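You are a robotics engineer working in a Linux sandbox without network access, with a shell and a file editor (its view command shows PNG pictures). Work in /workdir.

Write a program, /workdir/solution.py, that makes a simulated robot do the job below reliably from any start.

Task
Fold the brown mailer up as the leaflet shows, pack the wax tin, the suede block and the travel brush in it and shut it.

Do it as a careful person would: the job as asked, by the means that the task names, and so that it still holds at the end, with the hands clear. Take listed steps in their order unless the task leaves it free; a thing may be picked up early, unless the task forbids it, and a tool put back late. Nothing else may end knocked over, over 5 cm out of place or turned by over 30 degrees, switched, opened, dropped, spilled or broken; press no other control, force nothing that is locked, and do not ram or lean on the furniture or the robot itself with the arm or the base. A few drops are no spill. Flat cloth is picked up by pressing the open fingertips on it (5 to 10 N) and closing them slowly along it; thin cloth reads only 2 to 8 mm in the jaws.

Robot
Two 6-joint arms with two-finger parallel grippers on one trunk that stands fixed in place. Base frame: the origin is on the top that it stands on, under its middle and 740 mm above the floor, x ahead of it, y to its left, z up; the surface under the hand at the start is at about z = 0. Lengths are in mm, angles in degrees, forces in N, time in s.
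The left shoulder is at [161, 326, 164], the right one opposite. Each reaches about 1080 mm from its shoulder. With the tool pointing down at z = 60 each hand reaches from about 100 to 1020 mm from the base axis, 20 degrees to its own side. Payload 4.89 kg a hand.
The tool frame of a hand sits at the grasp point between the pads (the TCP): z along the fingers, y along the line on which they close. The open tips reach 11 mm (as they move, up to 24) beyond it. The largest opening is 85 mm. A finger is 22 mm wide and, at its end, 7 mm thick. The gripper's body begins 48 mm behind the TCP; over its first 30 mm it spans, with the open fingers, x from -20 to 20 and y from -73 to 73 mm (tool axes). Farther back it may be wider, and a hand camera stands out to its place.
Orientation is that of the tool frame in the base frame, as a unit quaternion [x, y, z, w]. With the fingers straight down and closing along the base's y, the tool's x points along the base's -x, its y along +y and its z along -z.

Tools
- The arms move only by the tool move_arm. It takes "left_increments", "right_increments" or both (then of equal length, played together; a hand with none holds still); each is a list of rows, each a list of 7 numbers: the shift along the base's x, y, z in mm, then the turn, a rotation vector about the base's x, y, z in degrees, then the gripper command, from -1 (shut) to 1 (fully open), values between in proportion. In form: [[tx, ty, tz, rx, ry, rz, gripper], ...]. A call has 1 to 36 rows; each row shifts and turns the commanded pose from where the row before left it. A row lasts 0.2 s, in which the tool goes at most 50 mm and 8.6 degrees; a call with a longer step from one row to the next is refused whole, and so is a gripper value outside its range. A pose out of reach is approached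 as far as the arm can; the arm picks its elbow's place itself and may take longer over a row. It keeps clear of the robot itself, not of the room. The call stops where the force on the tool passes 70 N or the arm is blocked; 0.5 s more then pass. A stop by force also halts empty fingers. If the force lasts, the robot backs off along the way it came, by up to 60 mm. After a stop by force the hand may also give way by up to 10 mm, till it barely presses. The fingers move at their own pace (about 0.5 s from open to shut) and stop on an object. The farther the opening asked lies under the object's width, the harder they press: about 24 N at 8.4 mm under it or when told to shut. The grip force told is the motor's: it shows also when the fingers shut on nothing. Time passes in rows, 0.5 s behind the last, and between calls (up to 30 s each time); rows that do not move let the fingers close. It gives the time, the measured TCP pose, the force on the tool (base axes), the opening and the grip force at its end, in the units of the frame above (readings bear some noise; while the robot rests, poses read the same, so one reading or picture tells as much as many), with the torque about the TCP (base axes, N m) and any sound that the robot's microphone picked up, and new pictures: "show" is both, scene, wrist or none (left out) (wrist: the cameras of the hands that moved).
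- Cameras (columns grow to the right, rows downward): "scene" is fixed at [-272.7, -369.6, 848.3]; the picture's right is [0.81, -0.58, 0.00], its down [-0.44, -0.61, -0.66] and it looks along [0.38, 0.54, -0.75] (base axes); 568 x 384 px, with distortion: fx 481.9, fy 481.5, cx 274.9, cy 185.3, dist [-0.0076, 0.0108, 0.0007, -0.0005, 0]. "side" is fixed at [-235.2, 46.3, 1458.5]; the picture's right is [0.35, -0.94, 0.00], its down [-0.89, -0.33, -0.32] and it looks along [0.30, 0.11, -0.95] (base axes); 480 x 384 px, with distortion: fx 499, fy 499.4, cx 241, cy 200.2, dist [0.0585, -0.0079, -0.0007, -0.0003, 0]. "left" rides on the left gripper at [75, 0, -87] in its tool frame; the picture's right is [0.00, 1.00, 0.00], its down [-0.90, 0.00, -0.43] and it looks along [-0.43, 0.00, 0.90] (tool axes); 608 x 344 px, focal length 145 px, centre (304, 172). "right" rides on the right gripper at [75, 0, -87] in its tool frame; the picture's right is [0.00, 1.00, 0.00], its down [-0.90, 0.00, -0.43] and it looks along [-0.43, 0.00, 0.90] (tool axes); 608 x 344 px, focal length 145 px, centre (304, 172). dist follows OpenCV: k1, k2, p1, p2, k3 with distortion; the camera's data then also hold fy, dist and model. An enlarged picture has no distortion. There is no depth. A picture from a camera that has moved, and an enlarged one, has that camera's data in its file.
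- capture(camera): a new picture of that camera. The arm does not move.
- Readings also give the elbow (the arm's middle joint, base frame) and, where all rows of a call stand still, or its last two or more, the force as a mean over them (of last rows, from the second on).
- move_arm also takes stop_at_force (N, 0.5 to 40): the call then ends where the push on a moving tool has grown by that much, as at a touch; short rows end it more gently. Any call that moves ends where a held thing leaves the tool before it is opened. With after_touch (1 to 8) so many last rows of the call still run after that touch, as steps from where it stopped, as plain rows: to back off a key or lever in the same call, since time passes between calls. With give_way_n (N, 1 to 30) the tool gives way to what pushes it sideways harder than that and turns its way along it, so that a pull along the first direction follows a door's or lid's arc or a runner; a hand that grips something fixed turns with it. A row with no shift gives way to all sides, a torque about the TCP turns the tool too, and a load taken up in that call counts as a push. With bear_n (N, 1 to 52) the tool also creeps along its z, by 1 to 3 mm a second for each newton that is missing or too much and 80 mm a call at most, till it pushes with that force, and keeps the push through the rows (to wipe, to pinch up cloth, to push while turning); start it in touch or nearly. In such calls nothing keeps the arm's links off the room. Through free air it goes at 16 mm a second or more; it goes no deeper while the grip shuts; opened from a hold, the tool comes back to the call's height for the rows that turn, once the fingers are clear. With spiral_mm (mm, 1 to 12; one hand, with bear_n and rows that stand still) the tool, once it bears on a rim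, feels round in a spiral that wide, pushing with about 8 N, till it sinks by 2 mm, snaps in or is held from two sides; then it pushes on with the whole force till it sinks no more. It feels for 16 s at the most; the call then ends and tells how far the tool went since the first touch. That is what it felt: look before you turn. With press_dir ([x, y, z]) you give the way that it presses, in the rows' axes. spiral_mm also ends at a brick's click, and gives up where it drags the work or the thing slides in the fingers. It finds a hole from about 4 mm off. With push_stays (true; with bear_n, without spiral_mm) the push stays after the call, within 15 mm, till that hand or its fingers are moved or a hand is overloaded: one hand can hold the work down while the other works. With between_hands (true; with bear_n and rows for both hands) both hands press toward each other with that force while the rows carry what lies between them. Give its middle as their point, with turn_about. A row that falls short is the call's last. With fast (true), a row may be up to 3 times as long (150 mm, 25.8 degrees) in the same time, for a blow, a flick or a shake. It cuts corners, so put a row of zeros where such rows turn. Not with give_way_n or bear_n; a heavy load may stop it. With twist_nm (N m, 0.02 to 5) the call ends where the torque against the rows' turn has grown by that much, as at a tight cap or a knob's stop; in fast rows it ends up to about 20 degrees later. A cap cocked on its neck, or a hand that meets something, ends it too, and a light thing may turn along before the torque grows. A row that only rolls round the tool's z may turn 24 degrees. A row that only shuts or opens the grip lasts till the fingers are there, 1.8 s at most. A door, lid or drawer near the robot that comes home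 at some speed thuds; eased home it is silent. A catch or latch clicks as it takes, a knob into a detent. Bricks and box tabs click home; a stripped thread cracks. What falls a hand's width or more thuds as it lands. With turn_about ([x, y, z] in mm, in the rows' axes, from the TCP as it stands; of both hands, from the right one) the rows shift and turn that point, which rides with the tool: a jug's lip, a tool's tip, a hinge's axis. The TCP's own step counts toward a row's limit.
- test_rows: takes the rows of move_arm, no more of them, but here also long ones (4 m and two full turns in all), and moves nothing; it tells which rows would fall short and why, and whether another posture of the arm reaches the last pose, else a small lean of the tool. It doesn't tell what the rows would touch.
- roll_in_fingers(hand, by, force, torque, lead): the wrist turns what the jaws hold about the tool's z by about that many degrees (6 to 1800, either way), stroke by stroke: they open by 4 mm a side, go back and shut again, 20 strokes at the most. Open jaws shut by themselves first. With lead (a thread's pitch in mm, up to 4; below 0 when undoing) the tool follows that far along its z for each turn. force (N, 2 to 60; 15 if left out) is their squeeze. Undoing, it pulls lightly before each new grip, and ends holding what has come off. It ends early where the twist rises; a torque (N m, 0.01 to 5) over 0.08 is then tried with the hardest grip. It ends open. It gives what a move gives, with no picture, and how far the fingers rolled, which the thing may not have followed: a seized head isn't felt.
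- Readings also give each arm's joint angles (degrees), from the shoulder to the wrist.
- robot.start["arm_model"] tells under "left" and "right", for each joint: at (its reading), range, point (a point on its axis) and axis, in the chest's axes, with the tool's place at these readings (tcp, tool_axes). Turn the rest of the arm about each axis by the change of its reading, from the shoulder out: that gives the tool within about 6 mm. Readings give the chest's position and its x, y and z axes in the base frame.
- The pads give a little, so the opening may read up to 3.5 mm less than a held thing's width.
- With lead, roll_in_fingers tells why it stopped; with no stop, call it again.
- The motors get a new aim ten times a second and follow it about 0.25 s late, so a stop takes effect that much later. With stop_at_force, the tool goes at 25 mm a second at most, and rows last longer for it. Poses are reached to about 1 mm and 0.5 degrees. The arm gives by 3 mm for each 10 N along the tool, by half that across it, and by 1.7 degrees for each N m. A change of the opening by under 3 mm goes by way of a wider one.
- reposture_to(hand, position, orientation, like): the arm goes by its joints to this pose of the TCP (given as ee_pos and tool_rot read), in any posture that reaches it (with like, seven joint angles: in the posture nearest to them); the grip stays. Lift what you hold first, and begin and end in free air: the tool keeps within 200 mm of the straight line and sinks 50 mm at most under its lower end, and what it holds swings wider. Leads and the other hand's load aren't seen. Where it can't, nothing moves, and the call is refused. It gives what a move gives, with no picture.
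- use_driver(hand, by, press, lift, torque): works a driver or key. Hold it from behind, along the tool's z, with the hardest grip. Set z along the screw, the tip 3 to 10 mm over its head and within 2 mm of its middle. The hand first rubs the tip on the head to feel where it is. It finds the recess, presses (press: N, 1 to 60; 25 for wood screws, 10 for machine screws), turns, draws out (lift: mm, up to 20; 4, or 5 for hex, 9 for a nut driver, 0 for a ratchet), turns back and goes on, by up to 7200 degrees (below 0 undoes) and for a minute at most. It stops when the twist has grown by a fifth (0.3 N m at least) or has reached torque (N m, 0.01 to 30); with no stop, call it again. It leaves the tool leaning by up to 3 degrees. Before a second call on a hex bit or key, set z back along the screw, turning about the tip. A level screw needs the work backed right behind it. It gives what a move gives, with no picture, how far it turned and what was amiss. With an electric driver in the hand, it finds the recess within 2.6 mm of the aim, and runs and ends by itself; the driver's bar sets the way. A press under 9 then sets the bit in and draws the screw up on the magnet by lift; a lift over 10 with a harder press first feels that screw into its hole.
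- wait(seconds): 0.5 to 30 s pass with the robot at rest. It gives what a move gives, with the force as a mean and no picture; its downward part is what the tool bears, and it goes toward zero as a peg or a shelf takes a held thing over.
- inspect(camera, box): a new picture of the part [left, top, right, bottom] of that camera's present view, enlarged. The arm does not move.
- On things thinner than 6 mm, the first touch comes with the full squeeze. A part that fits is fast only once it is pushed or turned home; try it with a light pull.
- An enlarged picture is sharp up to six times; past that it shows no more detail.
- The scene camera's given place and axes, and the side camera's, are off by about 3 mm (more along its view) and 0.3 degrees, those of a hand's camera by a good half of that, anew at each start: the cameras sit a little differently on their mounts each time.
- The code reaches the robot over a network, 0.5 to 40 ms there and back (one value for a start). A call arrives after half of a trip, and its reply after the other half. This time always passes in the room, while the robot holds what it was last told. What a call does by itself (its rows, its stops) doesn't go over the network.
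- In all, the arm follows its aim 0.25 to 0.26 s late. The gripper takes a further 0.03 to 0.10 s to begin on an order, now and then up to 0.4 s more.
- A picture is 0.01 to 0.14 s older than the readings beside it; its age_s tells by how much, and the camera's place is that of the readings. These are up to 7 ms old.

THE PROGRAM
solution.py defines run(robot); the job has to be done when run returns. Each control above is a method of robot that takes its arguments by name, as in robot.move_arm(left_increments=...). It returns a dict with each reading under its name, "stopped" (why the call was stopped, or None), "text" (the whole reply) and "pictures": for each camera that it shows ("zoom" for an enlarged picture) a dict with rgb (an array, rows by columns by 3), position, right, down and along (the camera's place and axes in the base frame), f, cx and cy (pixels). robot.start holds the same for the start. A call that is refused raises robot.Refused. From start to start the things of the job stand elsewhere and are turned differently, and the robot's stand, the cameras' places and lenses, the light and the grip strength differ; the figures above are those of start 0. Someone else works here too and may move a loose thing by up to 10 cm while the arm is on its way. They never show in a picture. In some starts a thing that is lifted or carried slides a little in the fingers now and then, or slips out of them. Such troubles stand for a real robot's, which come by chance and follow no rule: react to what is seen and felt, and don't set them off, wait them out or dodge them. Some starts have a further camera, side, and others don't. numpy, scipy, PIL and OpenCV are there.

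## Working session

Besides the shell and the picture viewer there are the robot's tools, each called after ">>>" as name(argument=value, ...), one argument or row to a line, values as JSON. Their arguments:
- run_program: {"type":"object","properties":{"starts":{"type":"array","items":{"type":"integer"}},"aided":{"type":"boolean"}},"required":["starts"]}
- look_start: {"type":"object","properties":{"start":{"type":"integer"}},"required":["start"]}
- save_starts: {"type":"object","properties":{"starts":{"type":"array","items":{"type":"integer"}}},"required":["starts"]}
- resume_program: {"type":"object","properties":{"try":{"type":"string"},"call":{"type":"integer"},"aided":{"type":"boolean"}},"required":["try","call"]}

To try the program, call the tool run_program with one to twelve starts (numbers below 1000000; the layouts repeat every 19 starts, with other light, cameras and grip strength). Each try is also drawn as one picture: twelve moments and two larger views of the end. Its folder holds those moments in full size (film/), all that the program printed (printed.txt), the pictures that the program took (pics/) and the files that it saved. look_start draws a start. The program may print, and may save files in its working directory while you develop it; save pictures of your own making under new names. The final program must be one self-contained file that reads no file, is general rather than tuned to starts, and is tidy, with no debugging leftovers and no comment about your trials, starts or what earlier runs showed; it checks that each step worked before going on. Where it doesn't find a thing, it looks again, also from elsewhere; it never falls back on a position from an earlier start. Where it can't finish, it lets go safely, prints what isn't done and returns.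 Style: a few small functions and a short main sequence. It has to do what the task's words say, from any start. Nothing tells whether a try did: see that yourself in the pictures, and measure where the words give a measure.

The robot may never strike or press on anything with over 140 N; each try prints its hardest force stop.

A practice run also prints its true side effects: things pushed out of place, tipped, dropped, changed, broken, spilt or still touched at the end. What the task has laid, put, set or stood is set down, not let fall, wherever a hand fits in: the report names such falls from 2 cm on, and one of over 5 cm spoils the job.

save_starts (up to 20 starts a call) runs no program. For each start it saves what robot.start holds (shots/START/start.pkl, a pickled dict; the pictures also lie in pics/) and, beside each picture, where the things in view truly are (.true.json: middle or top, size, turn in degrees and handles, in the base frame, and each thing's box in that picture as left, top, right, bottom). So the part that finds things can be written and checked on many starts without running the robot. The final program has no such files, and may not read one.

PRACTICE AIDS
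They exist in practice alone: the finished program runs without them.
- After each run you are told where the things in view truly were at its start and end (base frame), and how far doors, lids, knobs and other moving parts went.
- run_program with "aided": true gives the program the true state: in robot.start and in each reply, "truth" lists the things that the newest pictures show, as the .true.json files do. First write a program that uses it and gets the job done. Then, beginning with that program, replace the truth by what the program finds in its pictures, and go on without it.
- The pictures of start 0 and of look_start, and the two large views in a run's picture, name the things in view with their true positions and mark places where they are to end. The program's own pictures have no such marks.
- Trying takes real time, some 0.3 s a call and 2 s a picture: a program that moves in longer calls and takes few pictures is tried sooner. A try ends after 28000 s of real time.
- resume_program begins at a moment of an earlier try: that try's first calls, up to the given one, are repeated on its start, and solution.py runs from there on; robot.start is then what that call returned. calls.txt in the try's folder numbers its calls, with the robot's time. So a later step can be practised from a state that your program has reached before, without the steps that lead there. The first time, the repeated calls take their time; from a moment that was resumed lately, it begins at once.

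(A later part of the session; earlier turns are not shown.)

```bash
cd /workdir && ls && wc -l src/*.py && cat src/a_motion.py src/b_room.py
```

```text
__pycache__
b.sh
ed.py
exp
geo.py
lg.sh
loc
pics
rect.py
runs
s2.pk
shots
sm.py
solution.py
src
src_old
start0
v
v.png
vis
  196 src/a_motion.py
  100 src/b_room.py
  185 src/b_see.py
   89 src/b_spot.py
  119 src/b_track.py
  315 src/c_fold.py
  188 src/d_pack.py
  100 src/e_close.py
  134 src/f_main.py
 1426 total
import re
import numpy as np
import cv2
from collections import namedtuple
from contextlib import suppress
from scipy.spatial.transform import Rotation

HANDS = {-1: "left", 1: "right"}
PAN_X, PAN_Y, ROOM_WALL = 60.0, 420.0, 700.0
CARD = 1.5


class Failed(Exception):
    """A step that went wrong and may be tried again."""


class GivenUp(Exception):
    """The job cannot be finished."""


def vec(*values):
    return np.array(values, float)


def unit(degrees):
    return vec(np.cos(np.radians(degrees)), np.sin(np.radians(degrees)))


def wrap(degrees, period=360):
    return (degrees + period / 2) % period - period / 2


def spin(x=0.0, y=0.0, z=0.0):
    return Rotation.from_rotvec(np.radians([x, y, z]))


def tip_reach(opening):
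    """How far the fingertips stand beyond the tool's centre point."""
    return np.sqrt(57.5 ** 2 - (opening / 2 - 5.5) ** 2) - 33.1


def down(camera, lean_x=0.0, lean_y=0.0):
    """Fingers down, the camera toward that bearing, the wrist leaning toward +x and +y."""
    return spin(y=lean_x) * spin(x=-lean_y) * spin(z=camera) * spin(x=180)


def bearing(v):
    return np.degrees(np.arctan2(v[1], v[0]))


def pan_axis(hand):
    return vec(PAN_X, -hand * PAN_Y)


def stretch(hand, wrist):
    """The bearing in which that arm stretches to have its wrist there. The hand's camera cannot swing through it."""
    reach = wrist[:2] - pan_axis(hand)
    return bearing(reach) - hand * np.degrees(np.arcsin(min(1, 133.3 / np.linalg.norm(reach))))


# A waypoint: the point between the fingertips, the tool's turn, the opening, and mm per row to get there.
Way = namedtuple("Way", "tip turn opening pace", defaults=(None, None, 45.0))


def along(way, distance, **changes):
    """The waypoint moved along its own fingers."""
    return way._replace(tip=way.tip + way.turn.apply([0, 0, distance]), **changes)


def above(way, height, **changes):
    return way._replace(tip=way.tip + [0, 0, height], **changes)


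class Arms:
    """Moves the hands (-1 left, 1 right) along waypoints given in a frame on the table."""

    def __init__(self, robot):
        self.robot, self.reading = robot, robot.start
        self.origin, self.axes, self.standing = vec(0, 0, 0), spin(), []
        self.opening = {h: float(np.clip(self.read(h, "opening"), 0, 85)) for h in HANDS}
        self.aim = {h: self.measured(h) for h in HANDS}

    def read(self, hand, name):
        return np.array(self.reading[f"{HANDS[hand]}_{name}"], float)

    def measured(self, hand):
        return self.read(hand, "ee_pos"), Rotation.from_quat(self.read(hand, "tool_rot"))

    def set_frame(self, x, y, yaw):
        self.origin, self.axes = vec(x, y, self.origin[2]), spin(z=yaw)

    def force(self, hand):
        return self.axes.inv().apply(self.read(hand, "ft_force"))

    def heard(self, sound):
        return sound in self.reading["text"]

    def stretch_way(self, hand):
        """The level direction in which that arm stretches out."""
        return self.axes.inv().apply([*unit(stretch(hand, self.aim[hand][0])), 0])[:2]

    def to_base(self, way):
        return way._replace(tip=self.origin + self.axes.apply(way.tip), turn=self.axes * way.turn)

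    def from_base(self, way):
        return way._replace(tip=self.axes.inv().apply(way.tip - self.origin), turn=self.axes.inv() * way.turn)

    def local(self, pose, opening):
        tip = pose[0] + pose[1].apply([0, 0, tip_reach(opening)])
        return self.from_base(Way(tip, pose[1], opening))

    def at(self, hand):
        return self.local(self.aim[hand], self.opening[hand])

    def felt(self, hand):
        return self.local(self.measured(hand), float(np.clip(self.read(hand, "opening"), 0, 85)))

    def trust_reading(self, *hands):
        """In free air, count from where the hand really is, which cancels the arm's sag."""
        for hand in hands:
            self.aim[hand] = self.measured(hand)

    def poses(self, hand, ways):
        """One tool pose and opening for each row along the waypoints."""
        here, out = self.at(hand), []
        for way in ways:
            if way.tip is None and way.opening is not None:
                way = along(here, tip_reach(way.opening) - tip_reach(here.opening), opening=way.opening)
            way = Way(*(old if new is None else new for old, new in zip(here, way)))
            shift, turn = np.subtract(way.tip, here.tip), (way.turn * here.turn.inv()).as_rotvec()
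            sweep = np.degrees(np.linalg.norm(turn))
            count = max(np.linalg.norm(shift) / way.pace, sweep / min(8.0, way.pace), 1.0)
            for part in np.linspace(0, 1, int(np.ceil(count - 1e-6)) + 1)[1:]:
                opening = here.opening + part * (way.opening - here.opening)
                tip, tool, *_ = eased(hand, self.to_base(Way(here.tip + part * shift, Rotation.from_rotvec(part * turn) * here.turn)))
                out.append((tip - tool.apply([0, 0, tip_reach(opening)]), tool, opening))
            here = way
        return out

    def move(self, paths, **options):
        """Plays each hand's waypoints together. Where something slips from the fingers it goes on; the caller checks its grip."""
        plans = {h: self.poses(h, ways) for h, ways in paths.items()}
        resting = {h: [(*self.aim[h], self.opening[h])] for h in HANDS if h not in plans}
        first, length, stops = 0, max(map(len, plans.values())), 0
        while first < length:
            steps = range(first, min(first + 36, length))
            rows = {f"{HANDS[h]}_increments": [self.row(h, *plan[min(i, len(plan) - 1)]) for i in steps] for h, plan in plans.items()}
            self.reading = self.robot.move_arm(**rows, **options)
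            stop = self.reading["stopped"] or "out of reach" * ("out of reach" in self.reading["text"])
            if not stop:
                first += 36
                continue
            stops, row = stops + 1, re.search(r"row (\d+)", stop)
            first += int(row.group(1)) - 1 if row else 0
            self.opening.update({h: plan[min(first, len(plan) - 1)][2] for h, plan in plans.items()})
            self.trust_reading(*HANDS)
            if "stop_at_force" in options:
                return
            if stops > 3 or "left the tool" not in stop:
                raise Failed(stop)
            plans.update(resting)

    def row(self, hand, place, tool, opening):
        """The next row for move_arm, shortened to what a row may do."""
        shift, turn = place - self.aim[hand][0], np.degrees((tool * self.aim[hand][1].inv()).as_rotvec())
        part = min(1.0, 49.9 / (np.linalg.norm(shift) + 1e-9), 8.55 / (np.linalg.norm(turn) + 1e-9))
        self.aim[hand], self.opening[hand] = (self.aim[hand][0] + part * shift, spin(*part * turn) * self.aim[hand][1]), opening
        return [float(v) for v in (*part * shift, *part * turn, np.clip(opening / 42.5 - 1, -1, 1))]

    def go(self, hand, *ways, **options):
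        return self.move({hand: ways}, **options)


def pause(seconds):
    return [Way(None)] * round(seconds / 0.2)


def rise(arms, height, *hands):
    """Lifts the hands straight up, if they are lower than that."""
    arms.move({h: [Way(vec(*arms.at(h).tip[:2], max(height, arms.at(h).tip[2])))] for h in hands})


def let_go(arms):
    """Sets down or frees whatever the hands hold, and lifts them off the work."""
    for hand in HANDS:
        width = float(arms.read(hand, "opening"))
        with suppress(Failed):
            if width > 1 and arms.read(hand, "finger_force") > 2:
                if width > 18:
                    arms.go(hand, Way(arms.at(hand).tip * [1, 1, 0], pace=5), stop_at_force=5)
                arms.go(hand, Way(None, opening=min(85, width + 18)), *pause(0.4))
            if arms.at(hand).tip[2] < 100:
                arms.go(hand, along(arms.at(hand), -45, pace=15))
    for hand in HANDS:
        with suppress(Failed):
            rise(arms, 130, hand)


def balls(*rods):
    """Rows of x, y, z and radius that fill these rods, each given by its ends and radius."""
    return np.vstack([np.linspace([*a, r], [*b, r], 2 + int(np.linalg.norm(np.subtract(a, b)) / 30)) for a, b, r in rods])


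def gap(these, those):
    return (np.linalg.norm(these[:, None, :3] - those[None, :, :3], axis=2) - these[:, 3:] - those[:, 3]).min()


MAST = balls(((0, 0, 0), (0, 0, 30), 48), ((-60, 0, 75), (35, 0, 75), 25), ((10, 0, 80), (-110, 0, 850), 20))


def arm_shape(hand, way):
    """Balls for the arm's base and upper arm, its forearm and its hand, and the degrees that its joints have left."""
    mirror = vec(1, hand, 1, 1)
    tip, (camera, jaws, fingers) = way.tip * mirror[:3], way.turn.apply(np.eye(3)) * mirror[:3]
    wrist, shoulder = tip - 266 * fingers, vec(*pan_axis(1), 163)
    ahead, side = vec(*unit(stretch(1, wrist)), 0), vec(*unit(stretch(1, wrist) + 90), 0)
    outer = np.cross(fingers, side) / np.linalg.norm(np.cross(fingers, side))
    knee = wrist - 100 * outer - 127 * side
    span = vec((knee - shoulder) @ ahead, knee[2] - 163)
    length = np.clip(np.linalg.norm(span), 40, 816)
    lift = unit(bearing(span) + np.degrees(np.arccos((425 ** 2 + length ** 2 - 392 ** 2) / (850 * length))))
    elbow = shoulder + 425 * (lift[0] * ahead + [0, 0, lift[1]])
    near = balls((shoulder - [0, 0, 143], shoulder, 62), (shoulder + 58 * side, shoulder + 158 * side, 60), (shoulder + 138 * side, elbow + 138 * side, 50))
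    middle = balls((elbow + 20 * side, elbow + 150 * side, 57), (elbow + 7 * side, knee, 38))
    far = balls((knee - 20 * side, knee + 110 * side, 41), (wrist - 110 * outer, wrist - 10 * outer, 41), (wrist - 22 * fingers, tip - 114 * fingers, 41),
                (tip - 134 * fingers + 40 * camera, tip - 123 * fingers + 81 * camera, 24), (tip - 90 * fingers - 55 * jaws, tip - 90 * fingers + 55 * jaws, 20))
    twist = abs(bearing([-camera @ outer, camera @ np.cross(fingers, outer)]))
    return near * mirror, middle * mirror, far * mirror, min(175 - twist, (length - 118) / 2, (810 - length) / 2)


def room(hand, way, obstacles):
    """About how many millimetres the arm has to spare at a waypoint in the base frame."""
    near, middle, far, joints = arm_shape(hand, way)
    whole = np.vstack([near, middle, far])
    return min(2 * joints, gap(near, far) - 45, gap(whole, MAST), gap(whole, obstacles),
               (far[:, 2] - far[:, 3]).min() + 10, ROOM_WALL - 10 - (far[:, 0] + far[:, 3]).max())


def roomiest(options, room_of, enough):
    """The first option that has room enough, else the one with the most."""
    tried = []
    for option in options:
        tried.append((room_of(option), option))
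        if tried[-1][0] >= enough:
            break
    return max(tried, key=lambda pair: pair[0])[1]


def eased(hand, way):
    """The waypoint in the base frame, its wrist leaning outward a little if the arm would otherwise meet its own shoulder."""
    def spare(way):
        near, _, far, _ = arm_shape(hand, way)
        if (far[:, 0] + far[:, 3]).max() > ROOM_WALL:
            raise Failed("the arm would meet the wall")
        return gap(near, far) - 45

    axis = unit(bearing((way.tip - way.turn.apply([0, 0, 266]))[:2] - pan_axis(hand)) + 90)
    return roomiest((way._replace(turn=spin(*lean * axis) * way.turn) for lean in range(13)), spare, 2)


def polar_path(hand, here, goal, height, wider):
    """Waypoints in the base frame, at one height, round the arm's own base and the way that the wrist can turn."""
    def polar(way):
        fingers, reach = way.turn.apply([0, 0, 1]), way.tip[:2] - pan_axis(hand)
        lean = vec(fingers[1], -fingers[0], 0) * np.degrees(np.arccos(min(1, -fingers[2]))) / (np.hypot(*fingers[:2]) + 1e-9)
        twist = bearing((spin(*-lean) * way.turn).apply([1, 0, 0])) - stretch(hand, way.tip - 266 * fingers)
        return vec(np.linalg.norm(reach), (hand * bearing(reach) + 120) % 360 - 120, twist % 360, *lean)

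    start, end, ways = polar(here), polar(goal), []
    steps = int(np.abs((end - start) / [45, 2600 / max(start[0], end[0]), 7.5, 7.5, 7.5, 7.5]).max()) + 1
    for part in np.linspace(0, 1, steps + 1)[1:]:
        radius, angle, twist, *lean = start + part * (end - start)
        tip = vec(*pan_axis(hand) + (radius + wider * np.sin(np.pi * part)) * unit(hand * angle), height)
        ways.append(Way(tip, spin(*lean) * down(twist + stretch(hand, tip + spin(*lean).apply([0, 0, 266]))), goal.opening))
    return ways


def route(arms, hand, goal, height, things=()):
    """Waypoints to the goal at that height, or higher or wider where the other arm, the leaflet or those things are in the way."""
    def room_on(ways):
        return min(gap(np.array([(*way.tip, 40) for way in ways]), obstacles), *(room(hand, way, obstacles) for way in ways))

    here, obstacles = arms.at(hand), np.vstack([*arm_shape(-hand, arms.to_base(arms.at(-hand)))[:3], *arms.standing, *things])
    path = roomiest((polar_path(hand, arms.to_base(here), arms.to_base(goal), height + higher, wider)
                     for higher in (0, 50, 110, 180) for wider in (0, 50, -50, 100, -100)), room_on, 10)
    return [Way(vec(*here.tip[:2], max(path[0].tip[2], here.tip[2]))), *map(arms.from_base, path), goal]


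def standing_by(arms, hand):
    return arms.from_base(Way(vec(340, -hand * 250, 280), down(180), 0))


def stand_by(arms, hand):
    goal = standing_by(arms, hand)
    if np.linalg.norm(goal.tip - arms.at(hand).tip) > 20:
        arms.go(hand, *route(arms, hand, goal, 280))
```

```bash
cd /workdir && cat src/c_fold.py src/f_main.py
```

```text
HINGE_X, HINGE_Y, WALL, LID, RIM_X = 83.3, 48.7, 61.7, 94.9, 83.5
FINGER = 11.0
TIP_CORNERS = [(x, y, 0) for x in (-FINGER, FINGER) for y in (-7, 7)]

# A flap that is lifted off the table: its crease's name, a point on that crease, the way to its edge and how far that is.
Flap = namedtuple("Flap", "crease hinge out length")
TUCK_FLAP = Flap("tuck", vec(30, HINGE_Y + WALL + LID), vec(0, 1), 56.2)
FRONT_FLAP = Flap("front", vec(-30, -HINGE_Y), vec(0, -1), 61.3)


def outward(hand):
    return 90 - 90 * hand


def lookout(hand):
    """From here that hand's camera sees the whole mailer."""
    return Way(vec(160 * hand, 80, 215), down(-90), 0)


def lowest(turn):
    """How far a corner of the shut fingertips lies under their middle."""
    return -min(turn.apply(TIP_CORNERS)[:, 2])


def bearing_on(point, turn):
    """The waypoint at which the shut fingertips touch that point with their lowest corner or edge."""
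    corners = turn.apply(TIP_CORNERS)
    return Way(point - corners[corners[:, 2] < 0.3 - lowest(turn)].mean(axis=0), turn, 0)


def press(arms, hand, xy, turn, newtons=32.0):
    """Pins the card under the shut fingertips."""
    level = CARD + lowest(turn)
    arms.go(hand, Way(vec(*xy, level + 4), turn, 0))
    arms.trust_reading(hand)
    arms.go(hand, Way(vec(*xy, level - 1), turn, pace=2.5), Way(vec(*xy, level - newtons / 3), pace=5))
    bear(arms, hand, newtons)


def bear(arms, hand, newtons):
    """Brings a pressing hand to that force."""
    for _ in range(3):
        missing = newtons - arms.force(hand)[2]
        if abs(missing) < 5:
            return
        arms.go(hand, above(arms.at(hand), -missing / 3, pace=4))


def swing(flap, radius, angles, back, up, pace):
    """Fingertip waypoints round a crease that lies on the table."""
    return [Way(vec(*(flap.hinge + flap.out * (radius * unit(a)[0] + back)), up + radius * unit(a)[1]), pace=pace) for a in angles]


def beside(flap, height, turn=None, pace=45):
    return Way(vec(*(flap.hinge + flap.out * (flap.length + FINGER + 5)), height), turn, 0, pace)


def catch_edge(arms, hand, flap, turn, deeper):
    """Pushes the fingers' side against a flat flap's edge, and swings it up."""
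    level, hold, out = lowest(turn), arms.force(-hand)[2], vec(*flap.out, 0)
    # Friction digs the tips in when they slide away from the shoulder, and lifts them the other way.
    away, across = vec(*arms.stretch_way(hand), 0), vec(out[1], -out[0], 0)
    low = level - 1.2 - 2 * out @ away - deeper
    start = beside(flap, low).tip + across * np.sign(across @ away) * np.clip(4 - 12 * out @ away, 0, 10)
    arms.go(hand, Way(vec(*start[:2], level + 4), turn, pace=25))
    arms.trust_reading(hand)
    arms.go(hand, Way(start, turn, pace=2))
    arms.go(hand, Way(beside(flap, low).tip - (9 + deeper) * out, pace=3))
    edge = (arms.felt(hand).tip[:2] - flap.hinge) @ flap.out - flap.length
    bear(arms, -hand, hold)
    arms.go(hand, *swing(flap, flap.length - 4, (0, 3, 7, 12), edge, low + 0.6, 4), *pause(0.4),
            *swing(flap, flap.length - 3.5, range(18, 61, 7), edge, level - 0.8, 8))


def lift_flap(arms, eyes, hand, flap, turn):
    """While the other hand pins the card, creases a flap until its edge stays off the table."""
    depths = [0, 0.6, 0, 1.2, 1.8]
    arms.go(hand, beside(flap, 0.75 * flap.length, turn))
    while eyes.follow({flap.crease: max(24, eyes.shape[flap.crease])})[flap.crease] < 12:
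        if not depths:
            raise Failed(f"the {flap.crease} flap would not lift")
        catch_edge(arms, hand, flap, turn, depths.pop(0))
        arms.go(hand, beside(flap, 0.75 * flap.length, turn))
    arms.trust_reading(hand)


def get_under(flap):
    """Waypoints that take the fingertips under a creased flap and begin to raise it."""
    return [beside(flap, 3, pace=25), *swing(flap, flap.length, range(18, 44, 5), FINGER - 2.5, 3 - flap.length * unit(18)[1], 8)]


def pinch(flap, angle, **rest):
    """The grip on a flap that stands at that angle."""
    tip = vec(*(flap.hinge + flap.out * 28 * unit(angle)[0]), CARD / 2 + 28 * unit(angle)[1])
    return Way(tip, spin(z=bearing(flap.out) - 90) * down(0, 0, 90 - angle), **rest)


def on_flap(flap, out, z, turn=None, pace=45):
    return Way(vec(*(flap.hinge + out * flap.out), z), turn, pace=pace)


def plan_grab(arms, flap, obstacles):
    """The right hand's turn for lifting a flap, and a pose for the left one that pins the card behind it."""
    turns = [down(bearing(flap.out), -lean * flap.out[1]) for lean in (0, 6, 12)]
    turn = roomiest(turns, lambda turn: min(room(1, arms.to_base(way), obstacles) for way in (beside(flap, 3, turn), on_flap(flap, 6, 25, turn))), 10)
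    ways = (standing_by(arms, 1), beside(flap, 60, turn), on_flap(flap, 6, 25, turn), pinch(flap, 58))
    right = [part for way in ways for part in arm_shape(1, arms.to_base(way))[:3]]
    leans = sorted(((x, y) for x in range(-24, 25, 12) for y in range(-24, 25, 12)), key=np.linalg.norm)
    pins = (bearing_on(on_flap(flap, -behind, CARD).tip + (aside, 0, 0), down(camera, *lean))
            for aside in (-10, 25, -35, 55) for lean in leans for behind in (66, 78) for camera in range(0, 360, 45))
    obstacles = np.vstack([obstacles, *right])
    return turn, roomiest(pins, lambda way: min(room(-1, arms.to_base(above(way, z)), obstacles) for z in (0, 50)), 16)


def check_pinch(arms):
    if not 1 < arms.read(1, "opening") < 4:
        raise Failed("the flap is not in the jaws")


def close_on(arms, grip):
    arms.trust_reading(1)
    arms.go(1, grip._replace(pace=15), Way(None, opening=0), *pause(0.4))
    check_pinch(arms)


def grab_flap(arms, eyes, flap):
    """The left hand pins the blank while the right one bends a flap up and pinches it."""
    planned, (turn, pin), grip = eyes.pose(), plan_grab(arms, flap, eyes.obstacles()), pinch(flap, 58, opening=34)
    stand_by(arms, 1)
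    arms.go(-1, *route(arms, -1, above(pin, 45), 70))
    arms.go(1, *route(arms, 1, beside(flap, 60, turn), 90))
    eyes.follow()
    if np.abs(wrap(eyes.pose() - planned)).max() > 15:
        raise Failed("the blank has been moved")
    press(arms, -1, pin.tip[:2], pin.turn)
    lift_flap(arms, eyes, 1, flap, turn)
    arms.go(1, *get_under(flap), on_flap(flap, 6, 25, pace=10), *pause(0.4), on_flap(flap, 57, 35, pace=25), on_flap(flap, 65, 70), along(grip, -42))
    close_on(arms, grip)
    eyes.shape[flap.crease] = 58
    arms.go(-1, above(pin, 40))
    stand_by(arms, -1)


def chain(wall, lid, hand_angle, slack):
    """The pinch on the tuck flap that gives the back wall and the lid's crease these angles."""
    y, z = vec(HINGE_Y, 0) + WALL * unit(wall) + (LID + slack) * unit(wall + lid)
    return above(pinch(TUCK_FLAP._replace(hinge=vec(TUCK_FLAP.hinge[0], y)), hand_angle, pace=22), z)


def chain_angles(shape):
    return shape["back"], shape["lid"], np.clip(shape["back"] + shape["lid"] + shape["tuck"], 58, 110), 0


def grab_raised_tuck(arms, eyes):
    """Pinches the tuck flap where a creased back wall holds it up."""
    stand_by(arms, -1)
    arms.go(1, *route(arms, 1, along(chain(*chain_angles(eyes.shape)), -55, opening=70), 260))
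    eyes.follow({k: eyes.shape[k] for k in ("back", "lid", "tuck")})
    close_on(arms, chain(*chain_angles(eyes.shape))._replace(opening=70))


def pull_taut(arms, angles, slipped):
    """Draws back the hand until the straight chain pulls lightly on it. Tells how far out on the tuck flap the pinch has slipped."""
    for _ in range(6):
        if -arms.force(1)[1:] @ unit(angles[0]) > 2:
            break
        slipped += 2
        arms.go(1, along(chain(*angles), -slipped))
    return slipped


def fold_back_wall(arms, eyes):
    """Leads the pinched tuck flap so that the back wall is creased well past square and the lid stays leaning back."""
    legs = (([(25, 0, 65, 4), (60, 0, 85, 5), (100, 0, 115, 5.5)], 0.4), ([(60, 0, 78, 3), (20, 0, 56, 2)], 0.4),
            ([(55, -50, 58, 0), (110, -70, 75, 0), (153, -80, 90, 0)], 7), ([(90, -40, 90, 0)], 0.4))
    fetch_blank(arms, eyes)
    turn, last, slipped = down(-90, -17, -15), chain_angles(eyes.shape), 0
    arms.go(-1, *route(arms, -1, Way(vec(0, -24, 50), turn, 0), 200))
    eyes.follow()
    press(arms, -1, (0, -24), turn, 38)
    for leg, seconds in legs:
        check_pinch(arms)
        arms.go(1, *(along(chain(*angles), -slipped) for a, b in zip([last, *leg], leg) for angles in np.linspace(a, b, 5)[1:]), *pause(seconds))
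        last = leg[-1]
        if last[1] == 0:
            slipped = pull_taut(arms, last, slipped)
    arms.go(1, Way(None, opening=40), along(arms.at(1), -45, opening=40), Way(vec(120, 0, 190), opening=0))
    arms.go(-1, Way(vec(0, -24, 20)))


def fold_front_wall(arms, eyes):
    flap, pushed = (FRONT_FLAP._replace(hinge=vec(x, -HINGE_Y)) for x in (54, 66))
    arms.go(-1, Way(vec(-30, 20, min(85, arms.at(-1).tip[2]))))
    press(arms, -1, (-30, 28), down(-90, -18, -3), 38)
    arms.go(1, Way(vec(120, 0, 190), None, 0), Way(vec(60, -110, 90), down(-90)))
    lift_flap(arms, eyes, 1, flap, down(-90))
    arms.go(1, *get_under(flap), *swing(pushed, 45, range(45, 136, 15), FINGER, CARD, 12))
    arms.trust_reading(1)
    arms.go(1, *swing(pushed, 45, (143, 151), FINGER, CARD, 12), *pause(7), *swing(pushed, 45, (120, 90, 70), 16, 5, 25), Way(vec(66, -95, 90)))
    arms.go(-1, Way(vec(-45, 15, 85)))


def hold_floor(arms, hand):
    """Pins the floor on that hand's side, from above the walls, unless it does so already."""
    if arms.force(hand)[2] < 15 or np.linalg.norm(arms.at(hand).tip[:2] - (42 * hand, 0)) > 12:
        turn = down(outward(hand), 14 * hand)
        rise(arms, 85, *HANDS)
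        arms.go(hand, Way(vec(60 * hand, 0, 85), turn, 0))
        press(arms, hand, (42 * hand, 0), turn, 25)


def sweep_ear(arms, hand, end):
    """Sweeps a front (-1) or back (1) ear nearly flat onto its wall, so that it springs back to square."""
    def way(out, into, z, lean_out, lean_y, swivel=0, pace=14):
        turn = down(-90 + hand * swivel, hand * lean_out, lean_y)
        return Way(vec(hand * (HINGE_X + out), end * (HINGE_Y - into), z), turn, 0, pace)

    if end > 0:
        start = [way(66, 10, 85, 6, 0, 90, 45), way(66, -34, 14, 14, 8, 90, 30), way(33, -33, 12, 32, 10, 90, 25)]
        sweep = [way(30, 14, 12, 26, 10, 90), way(16, 29, 33, 16, 0, 45)]
    else:
        start = [way(66, -10, 85, 0, -6, 0, 45), way(64, -41, 12, 0, -6, 0, 30), way(32, -40, 10, 0, -10, 0, 25)]
        sweep = [way(29, 11, 10, 9, -11, 20), way(15, 29, 33, 12, 4)]
    sweep += [way(-8, 32, 33, 10, 2 - 8 * end), way(-19, 26, 27, 5, -16 * end)]
    hold_floor(arms, -hand)
    arms.go(hand, *start)
    arms.trust_reading(hand)
    arms.go(hand, *sweep, way(-26, 21, 12, 4, -16 * end, 0, 8), way(-27, 16, 12, 4, -16 * end, 0, 4), *pause(2.4),
            *sweep[:1:-1], way(16, 30, 33, 12, 4), way(30, 36, 85, 8, 0, 0, 45))


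def fold_ears(arms, eyes, hand):
    """Sweeps in the ears on that hand's side, and then pins the floor there, from where its camera sees them."""
    for end, wall, leaning in ((-1, "front", 78), (1, "back", 69)):
        ear = f"{HANDS[hand]} {wall} ear"
        if eyes.shape[ear] < 70:
            sweep_ear(arms, hand, end)
            eyes.shape[ear] = 90
            eyes.follow({wall: leaning})
    hold_floor(arms, hand)


def right_walls(arms, eyes):
    """Nudges both long walls upright again, or their ears would stand too high for the side walls."""
    front = lambda y, z, pace=45: Way(vec(58, y, z), down(-90), 0, pace)
    back = lambda y, z, pace=45: Way(vec(30, y, z), down(0, 8, 8), 0, pace)
    hold_floor(arms, -1)
    arms.go(1, front(-20, 85), front(-88, 85), front(-88, 42), front(-58, 42, 10), *pause(1), front(-80, 42), front(-80, 90))
    arms.go(1, Way(vec(110, -30, 140)), Way(vec(120, 100, 200), down(0, 8, 8)), back(215, 200), back(215, 105), back(165, 112, 20),
            back(105, 145, 15), *pause(2.4), back(190, 125, 25), back(195, 215), Way(vec(130, 120, 215)), lookout(1))


def side_angles(hand):
    return {f"{HANDS[hand]} {part}": angle for part, angle in (("wall", 90), ("rim", 85), ("inner", 94))}


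def lift_side(arms, eyes, hand):
    """Creases the inner wall up off the table, while the other hand pins the outer one."""
    turn, over = down(outward(hand), 0, 12), down(outward(-hand), -14 * hand, -4)
    rise(arms, 85, *HANDS)
    arms.move({hand: [Way(vec(230 * hand, 22, 85), turn, 0)], -hand: [*pause(0.6), Way(vec(122 * hand, -8, 85), over, 0)]})
    press(arms, -hand, (122 * hand, -8), over)
    lift_flap(arms, eyes, hand, Flap(f"{HANDS[hand]} inner", vec(150 * hand, 22), vec(hand, 0), 63.3), turn)


def push_till_click(arms, hand, way, depths):
    for depth in depths:
        arms.go(hand, above(way, -depth, pace=3))
        if arms.heard("click") or arms.force(hand)[2] > 54:
            break
    return arms.heard("click")


def roll_side(arms, hand):
    """Raises a side wall, rolls its inner wall over and down, and presses it with the palm. Tells whether the tabs clicked."""
    def fork(x, z, lean, opening, y, tilt=12, pace=15):
        middle = vec(x, z) + opening / 2 * unit(-lean)
        return Way(vec(hand * middle[0], y, middle[1]), down(-90, hand * lean, tilt), opening, pace)

    path = ((212, 8, 12, 0, 28), (175, 38, 18, 0, 20), (135, 66, 26, 0, 10), (100, 84, 34, 50, 0, 14), (72, 84, 40, 50, 0, 14),
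            (50, 76, 40, 50, 0, 14), (46, 63, 25, 46, 0), (53, 38, 10, 35, 10, 0), (60, 30, 2, 30, 22, -22), (81, 24, 0, 4.5, 29, -39))
    arms.go(hand, fork(232, 85, 12, 0, 28, pace=45))
    hold_floor(arms, -hand)
    arms.go(hand, fork(232, 45, 12, 0, 28, pace=45), fork(228, 6, 12, 0, 28, pace=25))
    arms.go(hand, *(fork(*p) for p in path))
    astride = fork(81, 11, 0, 4.5, 29, -39, 5)
    arms.go(hand, astride)
    clicked = arms.heard("click") or push_till_click(arms, hand, astride, (5, 8, 10.5, 13, 15.5, 18))
    arms.go(hand, fork(81, 16, 0, 4.5, 29, -39), fork(74, 19, 0, 20, 29, -39), *pause(0.8), fork(74, 27, 0, 20, 29, -36),
            fork(74, 85, 0, 20, 0, 0, 45), Way(vec(130 * hand, 0, 130)))
    return clicked


def press_tabs(arms, hand):
    """Presses on the inner wall's top edge with the shut fingertips."""
    rise(arms, 85, -hand)
    arms.go(-hand, Way(vec(-150 * hand, 0, 130)))
    for y in (0, -20, 20):
        touch = Way(vec(hand * (RIM_X - 3), y, WALL + 2), down(-90, -10 * hand), 0)
        arms.go(hand, above(touch, 25), above(touch, 6, pace=10))
        clicked = push_till_click(arms, hand, touch, np.arange(3, 22, 3))
        arms.go(hand, above(touch, 25, pace=10))
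        if clicked:
            return
    raise Failed("a side wall's tabs did not click home")


def fold_side(arms, eyes, hand):
    wall, _, inner = side_angles(hand)
    if eyes.shape[wall] < 15 and eyes.shape[inner] < 15:
        lift_side(arms, eyes, hand)
    if not roll_side(arms, hand) and eyes.follow(side_angles(hand))[wall] > 80:
        press_tabs(arms, hand)


def work_spot(table):
    """Where both arms reach all round the blank, as far as the table's edge and what stands on it allow."""
    spots = [vec(min(240, table.edge - 42) - 6 * k, -16 - 3 * k, -90) for k in range(8)]
    return roomiest(spots, lambda spot: table.clearance(table.tall)[table.marked(folded({**flat(*spot), "tuck": 58}, CORNERS)) > 0].min(), 5)


def between(*poses):
    """Poses on the way through these."""
    return [a + part * vec(*(b - a)[:2], wrap(b[2] - a[2])) for a, b in zip(poses, poses[1:]) for part in np.linspace(0, 1, 7)]


def drags(eyes):
    """The flaps by which the blank is dragged to the work spot, each with the poses on the way; a raised front wall goes round the mast."""
    here, work = eyes.pose(), work_spot(eyes.table)
    if -170 < here[2] < -10:
        return [(TUCK_FLAP, between(here, *[vec(work[0], 70, here[2])] * int(eyes.shape["front"] > 10), work))]
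    turned = vec(min(eyes.table.edge - 143, 180), 100, -150)
    return [(FRONT_FLAP, between(here, vec(205, -55, 135), turned)), (TUCK_FLAP, between(turned, vec(work[0], 70, -150), work))]


def drag(arms, eyes, poses):
    """Drags the blank through these poses by the pinched flap."""
    grip = arms.at(1)
    for pose in poses:
        arms.go(1, arms.from_base(Way(vec(*placed(grip.tip[None], *pose)[0], grip.tip[2]), spin(z=pose[2]) * grip.turn, pace=20)))
        eyes.shape.update(zip(("x", "y", "yaw"), pose))
        check_pinch(arms)
    eyes.follow()


def slide_blank(arms, eyes, toward):
    """Slides the blank some way toward a place, under the right hand's open fingertips."""
    touch = Way(vec(0, -30, CARD), down(-90), 85)
    shift = 110 * unit(bearing(toward - eyes.pose()))
    end = arms.from_base(arms.to_base(touch)._replace(tip=arms.to_base(touch).tip + (*shift, 0)))
    stand_by(arms, -1)
    arms.go(1, *route(arms, 1, above(touch, 6), 90))
    arms.trust_reading(1)
    arms.go(1, above(touch, -4, pace=4), above(end, -4, pace=10), above(end, 90))
    eyes.shape.update(zip("xy", eyes.pose()[:2] + 0.7 * shift))
    eyes.follow()


def turn_blank(arms, eyes, poses):
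    """Drags the blank round by its front wall, and lets that spring back between the open jaws.
    One that lies too near the robot for both hands is only slid out."""
    if eyes.pose()[0] < 90:
        return slide_blank(arms, eyes, poses[5])
    grab_flap(arms, eyes, FRONT_FLAP)
    arms.go(1, pinch(FRONT_FLAP, 90, pace=6))
    eyes.shape["front"] = 90
    drag(arms, eyes, poses)
    arms.go(1, Way(None, opening=85), *pause(0.4), along(arms.at(1), -60, opening=85))
    eyes.follow({"front": 48})


def fetch_blank(arms, eyes):
    """Clears the way and drags the blank to the work spot, where the right hand keeps hold of the tuck flap."""
    for _ in range(8):
        ways = drags(eyes)
        clear_away(arms, eyes, footprint(eyes.table, [flat(*pose) for _, poses in ways for pose in poses], 35))
        flap, poses = ways[0]
        try:
            if flap is FRONT_FLAP:
                turn_blank(arms, eyes, poses[1:])
                continue
            grab_raised_tuck(arms, eyes) if eyes.shape["back"] > 6 else grab_flap(arms, eyes, flap)
            drag(arms, eyes, poses[1:])
            if np.abs(wrap(eyes.pose() - poses[-1])).max() < 8:
                return
        except Failed:
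            pass
        let_go(arms)
        eyes.follow({flap.crease: eyes.shape[flap.crease] / 2})
    raise GivenUp("the blank could not be brought to the work spot")


def fold(arms, eyes, step, *where, to, within, also=(), tries=3):
    """Repeats a step until the creases are seen at the angles that it is to give them; others also move with it.
    What looks wrong from where the hands end is first looked at from both sides."""
    def wrong(seen):
        return ", ".join(f"the {k} crease stands at {seen[k]:.0f} instead of {to[k]} degrees" for k in to if abs(seen[k] - to[k]) > within)

    angles = {**to, **dict(also)}
    for _ in range(tries):
        with suppress(Failed):
            step(arms, eyes, *where)
            if not wrong(eyes.follow(angles)):
                break
        let_go(arms)
        if not wrong(eyes.follow(angles, eyes.overview(VIEWS[-1]))):
            break
    else:
        raise GivenUp(wrong(eyes.shape))
    eyes.shape.update(angles)


def both(part, angle):
    return {f"{side} {part}": angle for side in HANDS.values()}


def fold_tray(arms, eyes):
    fold(arms, eyes, fold_back_wall, to={"back": 81, "lid": -38}, within=14, also={"tuck": 40, **both("back ear", -12)}, tries=4)
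    fold(arms, eyes, fold_front_wall, to={"front": 88}, within=14, also=both("front ear", -15))
    for hand in (1, -1):
        fold(arms, eyes, fold_ears, hand, to={f"{HANDS[hand]} {wall} ear": 90 for wall in ("front", "back")}, within=20)
    fold(arms, eyes, right_walls, to={"back": 82, "front": 89}, within=8, also={"lid": -36})
    for hand in (1, -1):
        fold(arms, eyes, fold_side, hand, to=side_angles(hand), within=14)


def close_box(arms, eyes):
    for hand in (1, -1):
        fold(arms, eyes, fold_wing, hand, to={f"{HANDS[hand]} wing": 92}, within=25, also={"lid": -9, "back": 85, "tuck": 38})
    fold(arms, eyes, swing_lid, to={"lid": 37}, within=14, also={"tuck": 45, "back": 90})
    fold(arms, eyes, crease_tuck, to={"tuck": 62}, within=11)
    fold(arms, eyes, shut_lid, to={"lid": 90, "tuck": 90}, within=13, tries=4)
    fold(arms, eyes, square_up, to={"lid": 90}, within=13, tries=1)


def run(robot):
    arms = Arms(robot)
    eyes = Eyes(arms)
    try:
        eyes.survey()
        fold_tray(arms, eyes)
        pack(arms, eyes)
        close_box(arms, eyes)
        print("The mailer is folded, packed and shut.")
    except (Failed, GivenUp, robot.Refused) as trouble:
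        print("Not finished:", trouble)
        let_go(arms)
```

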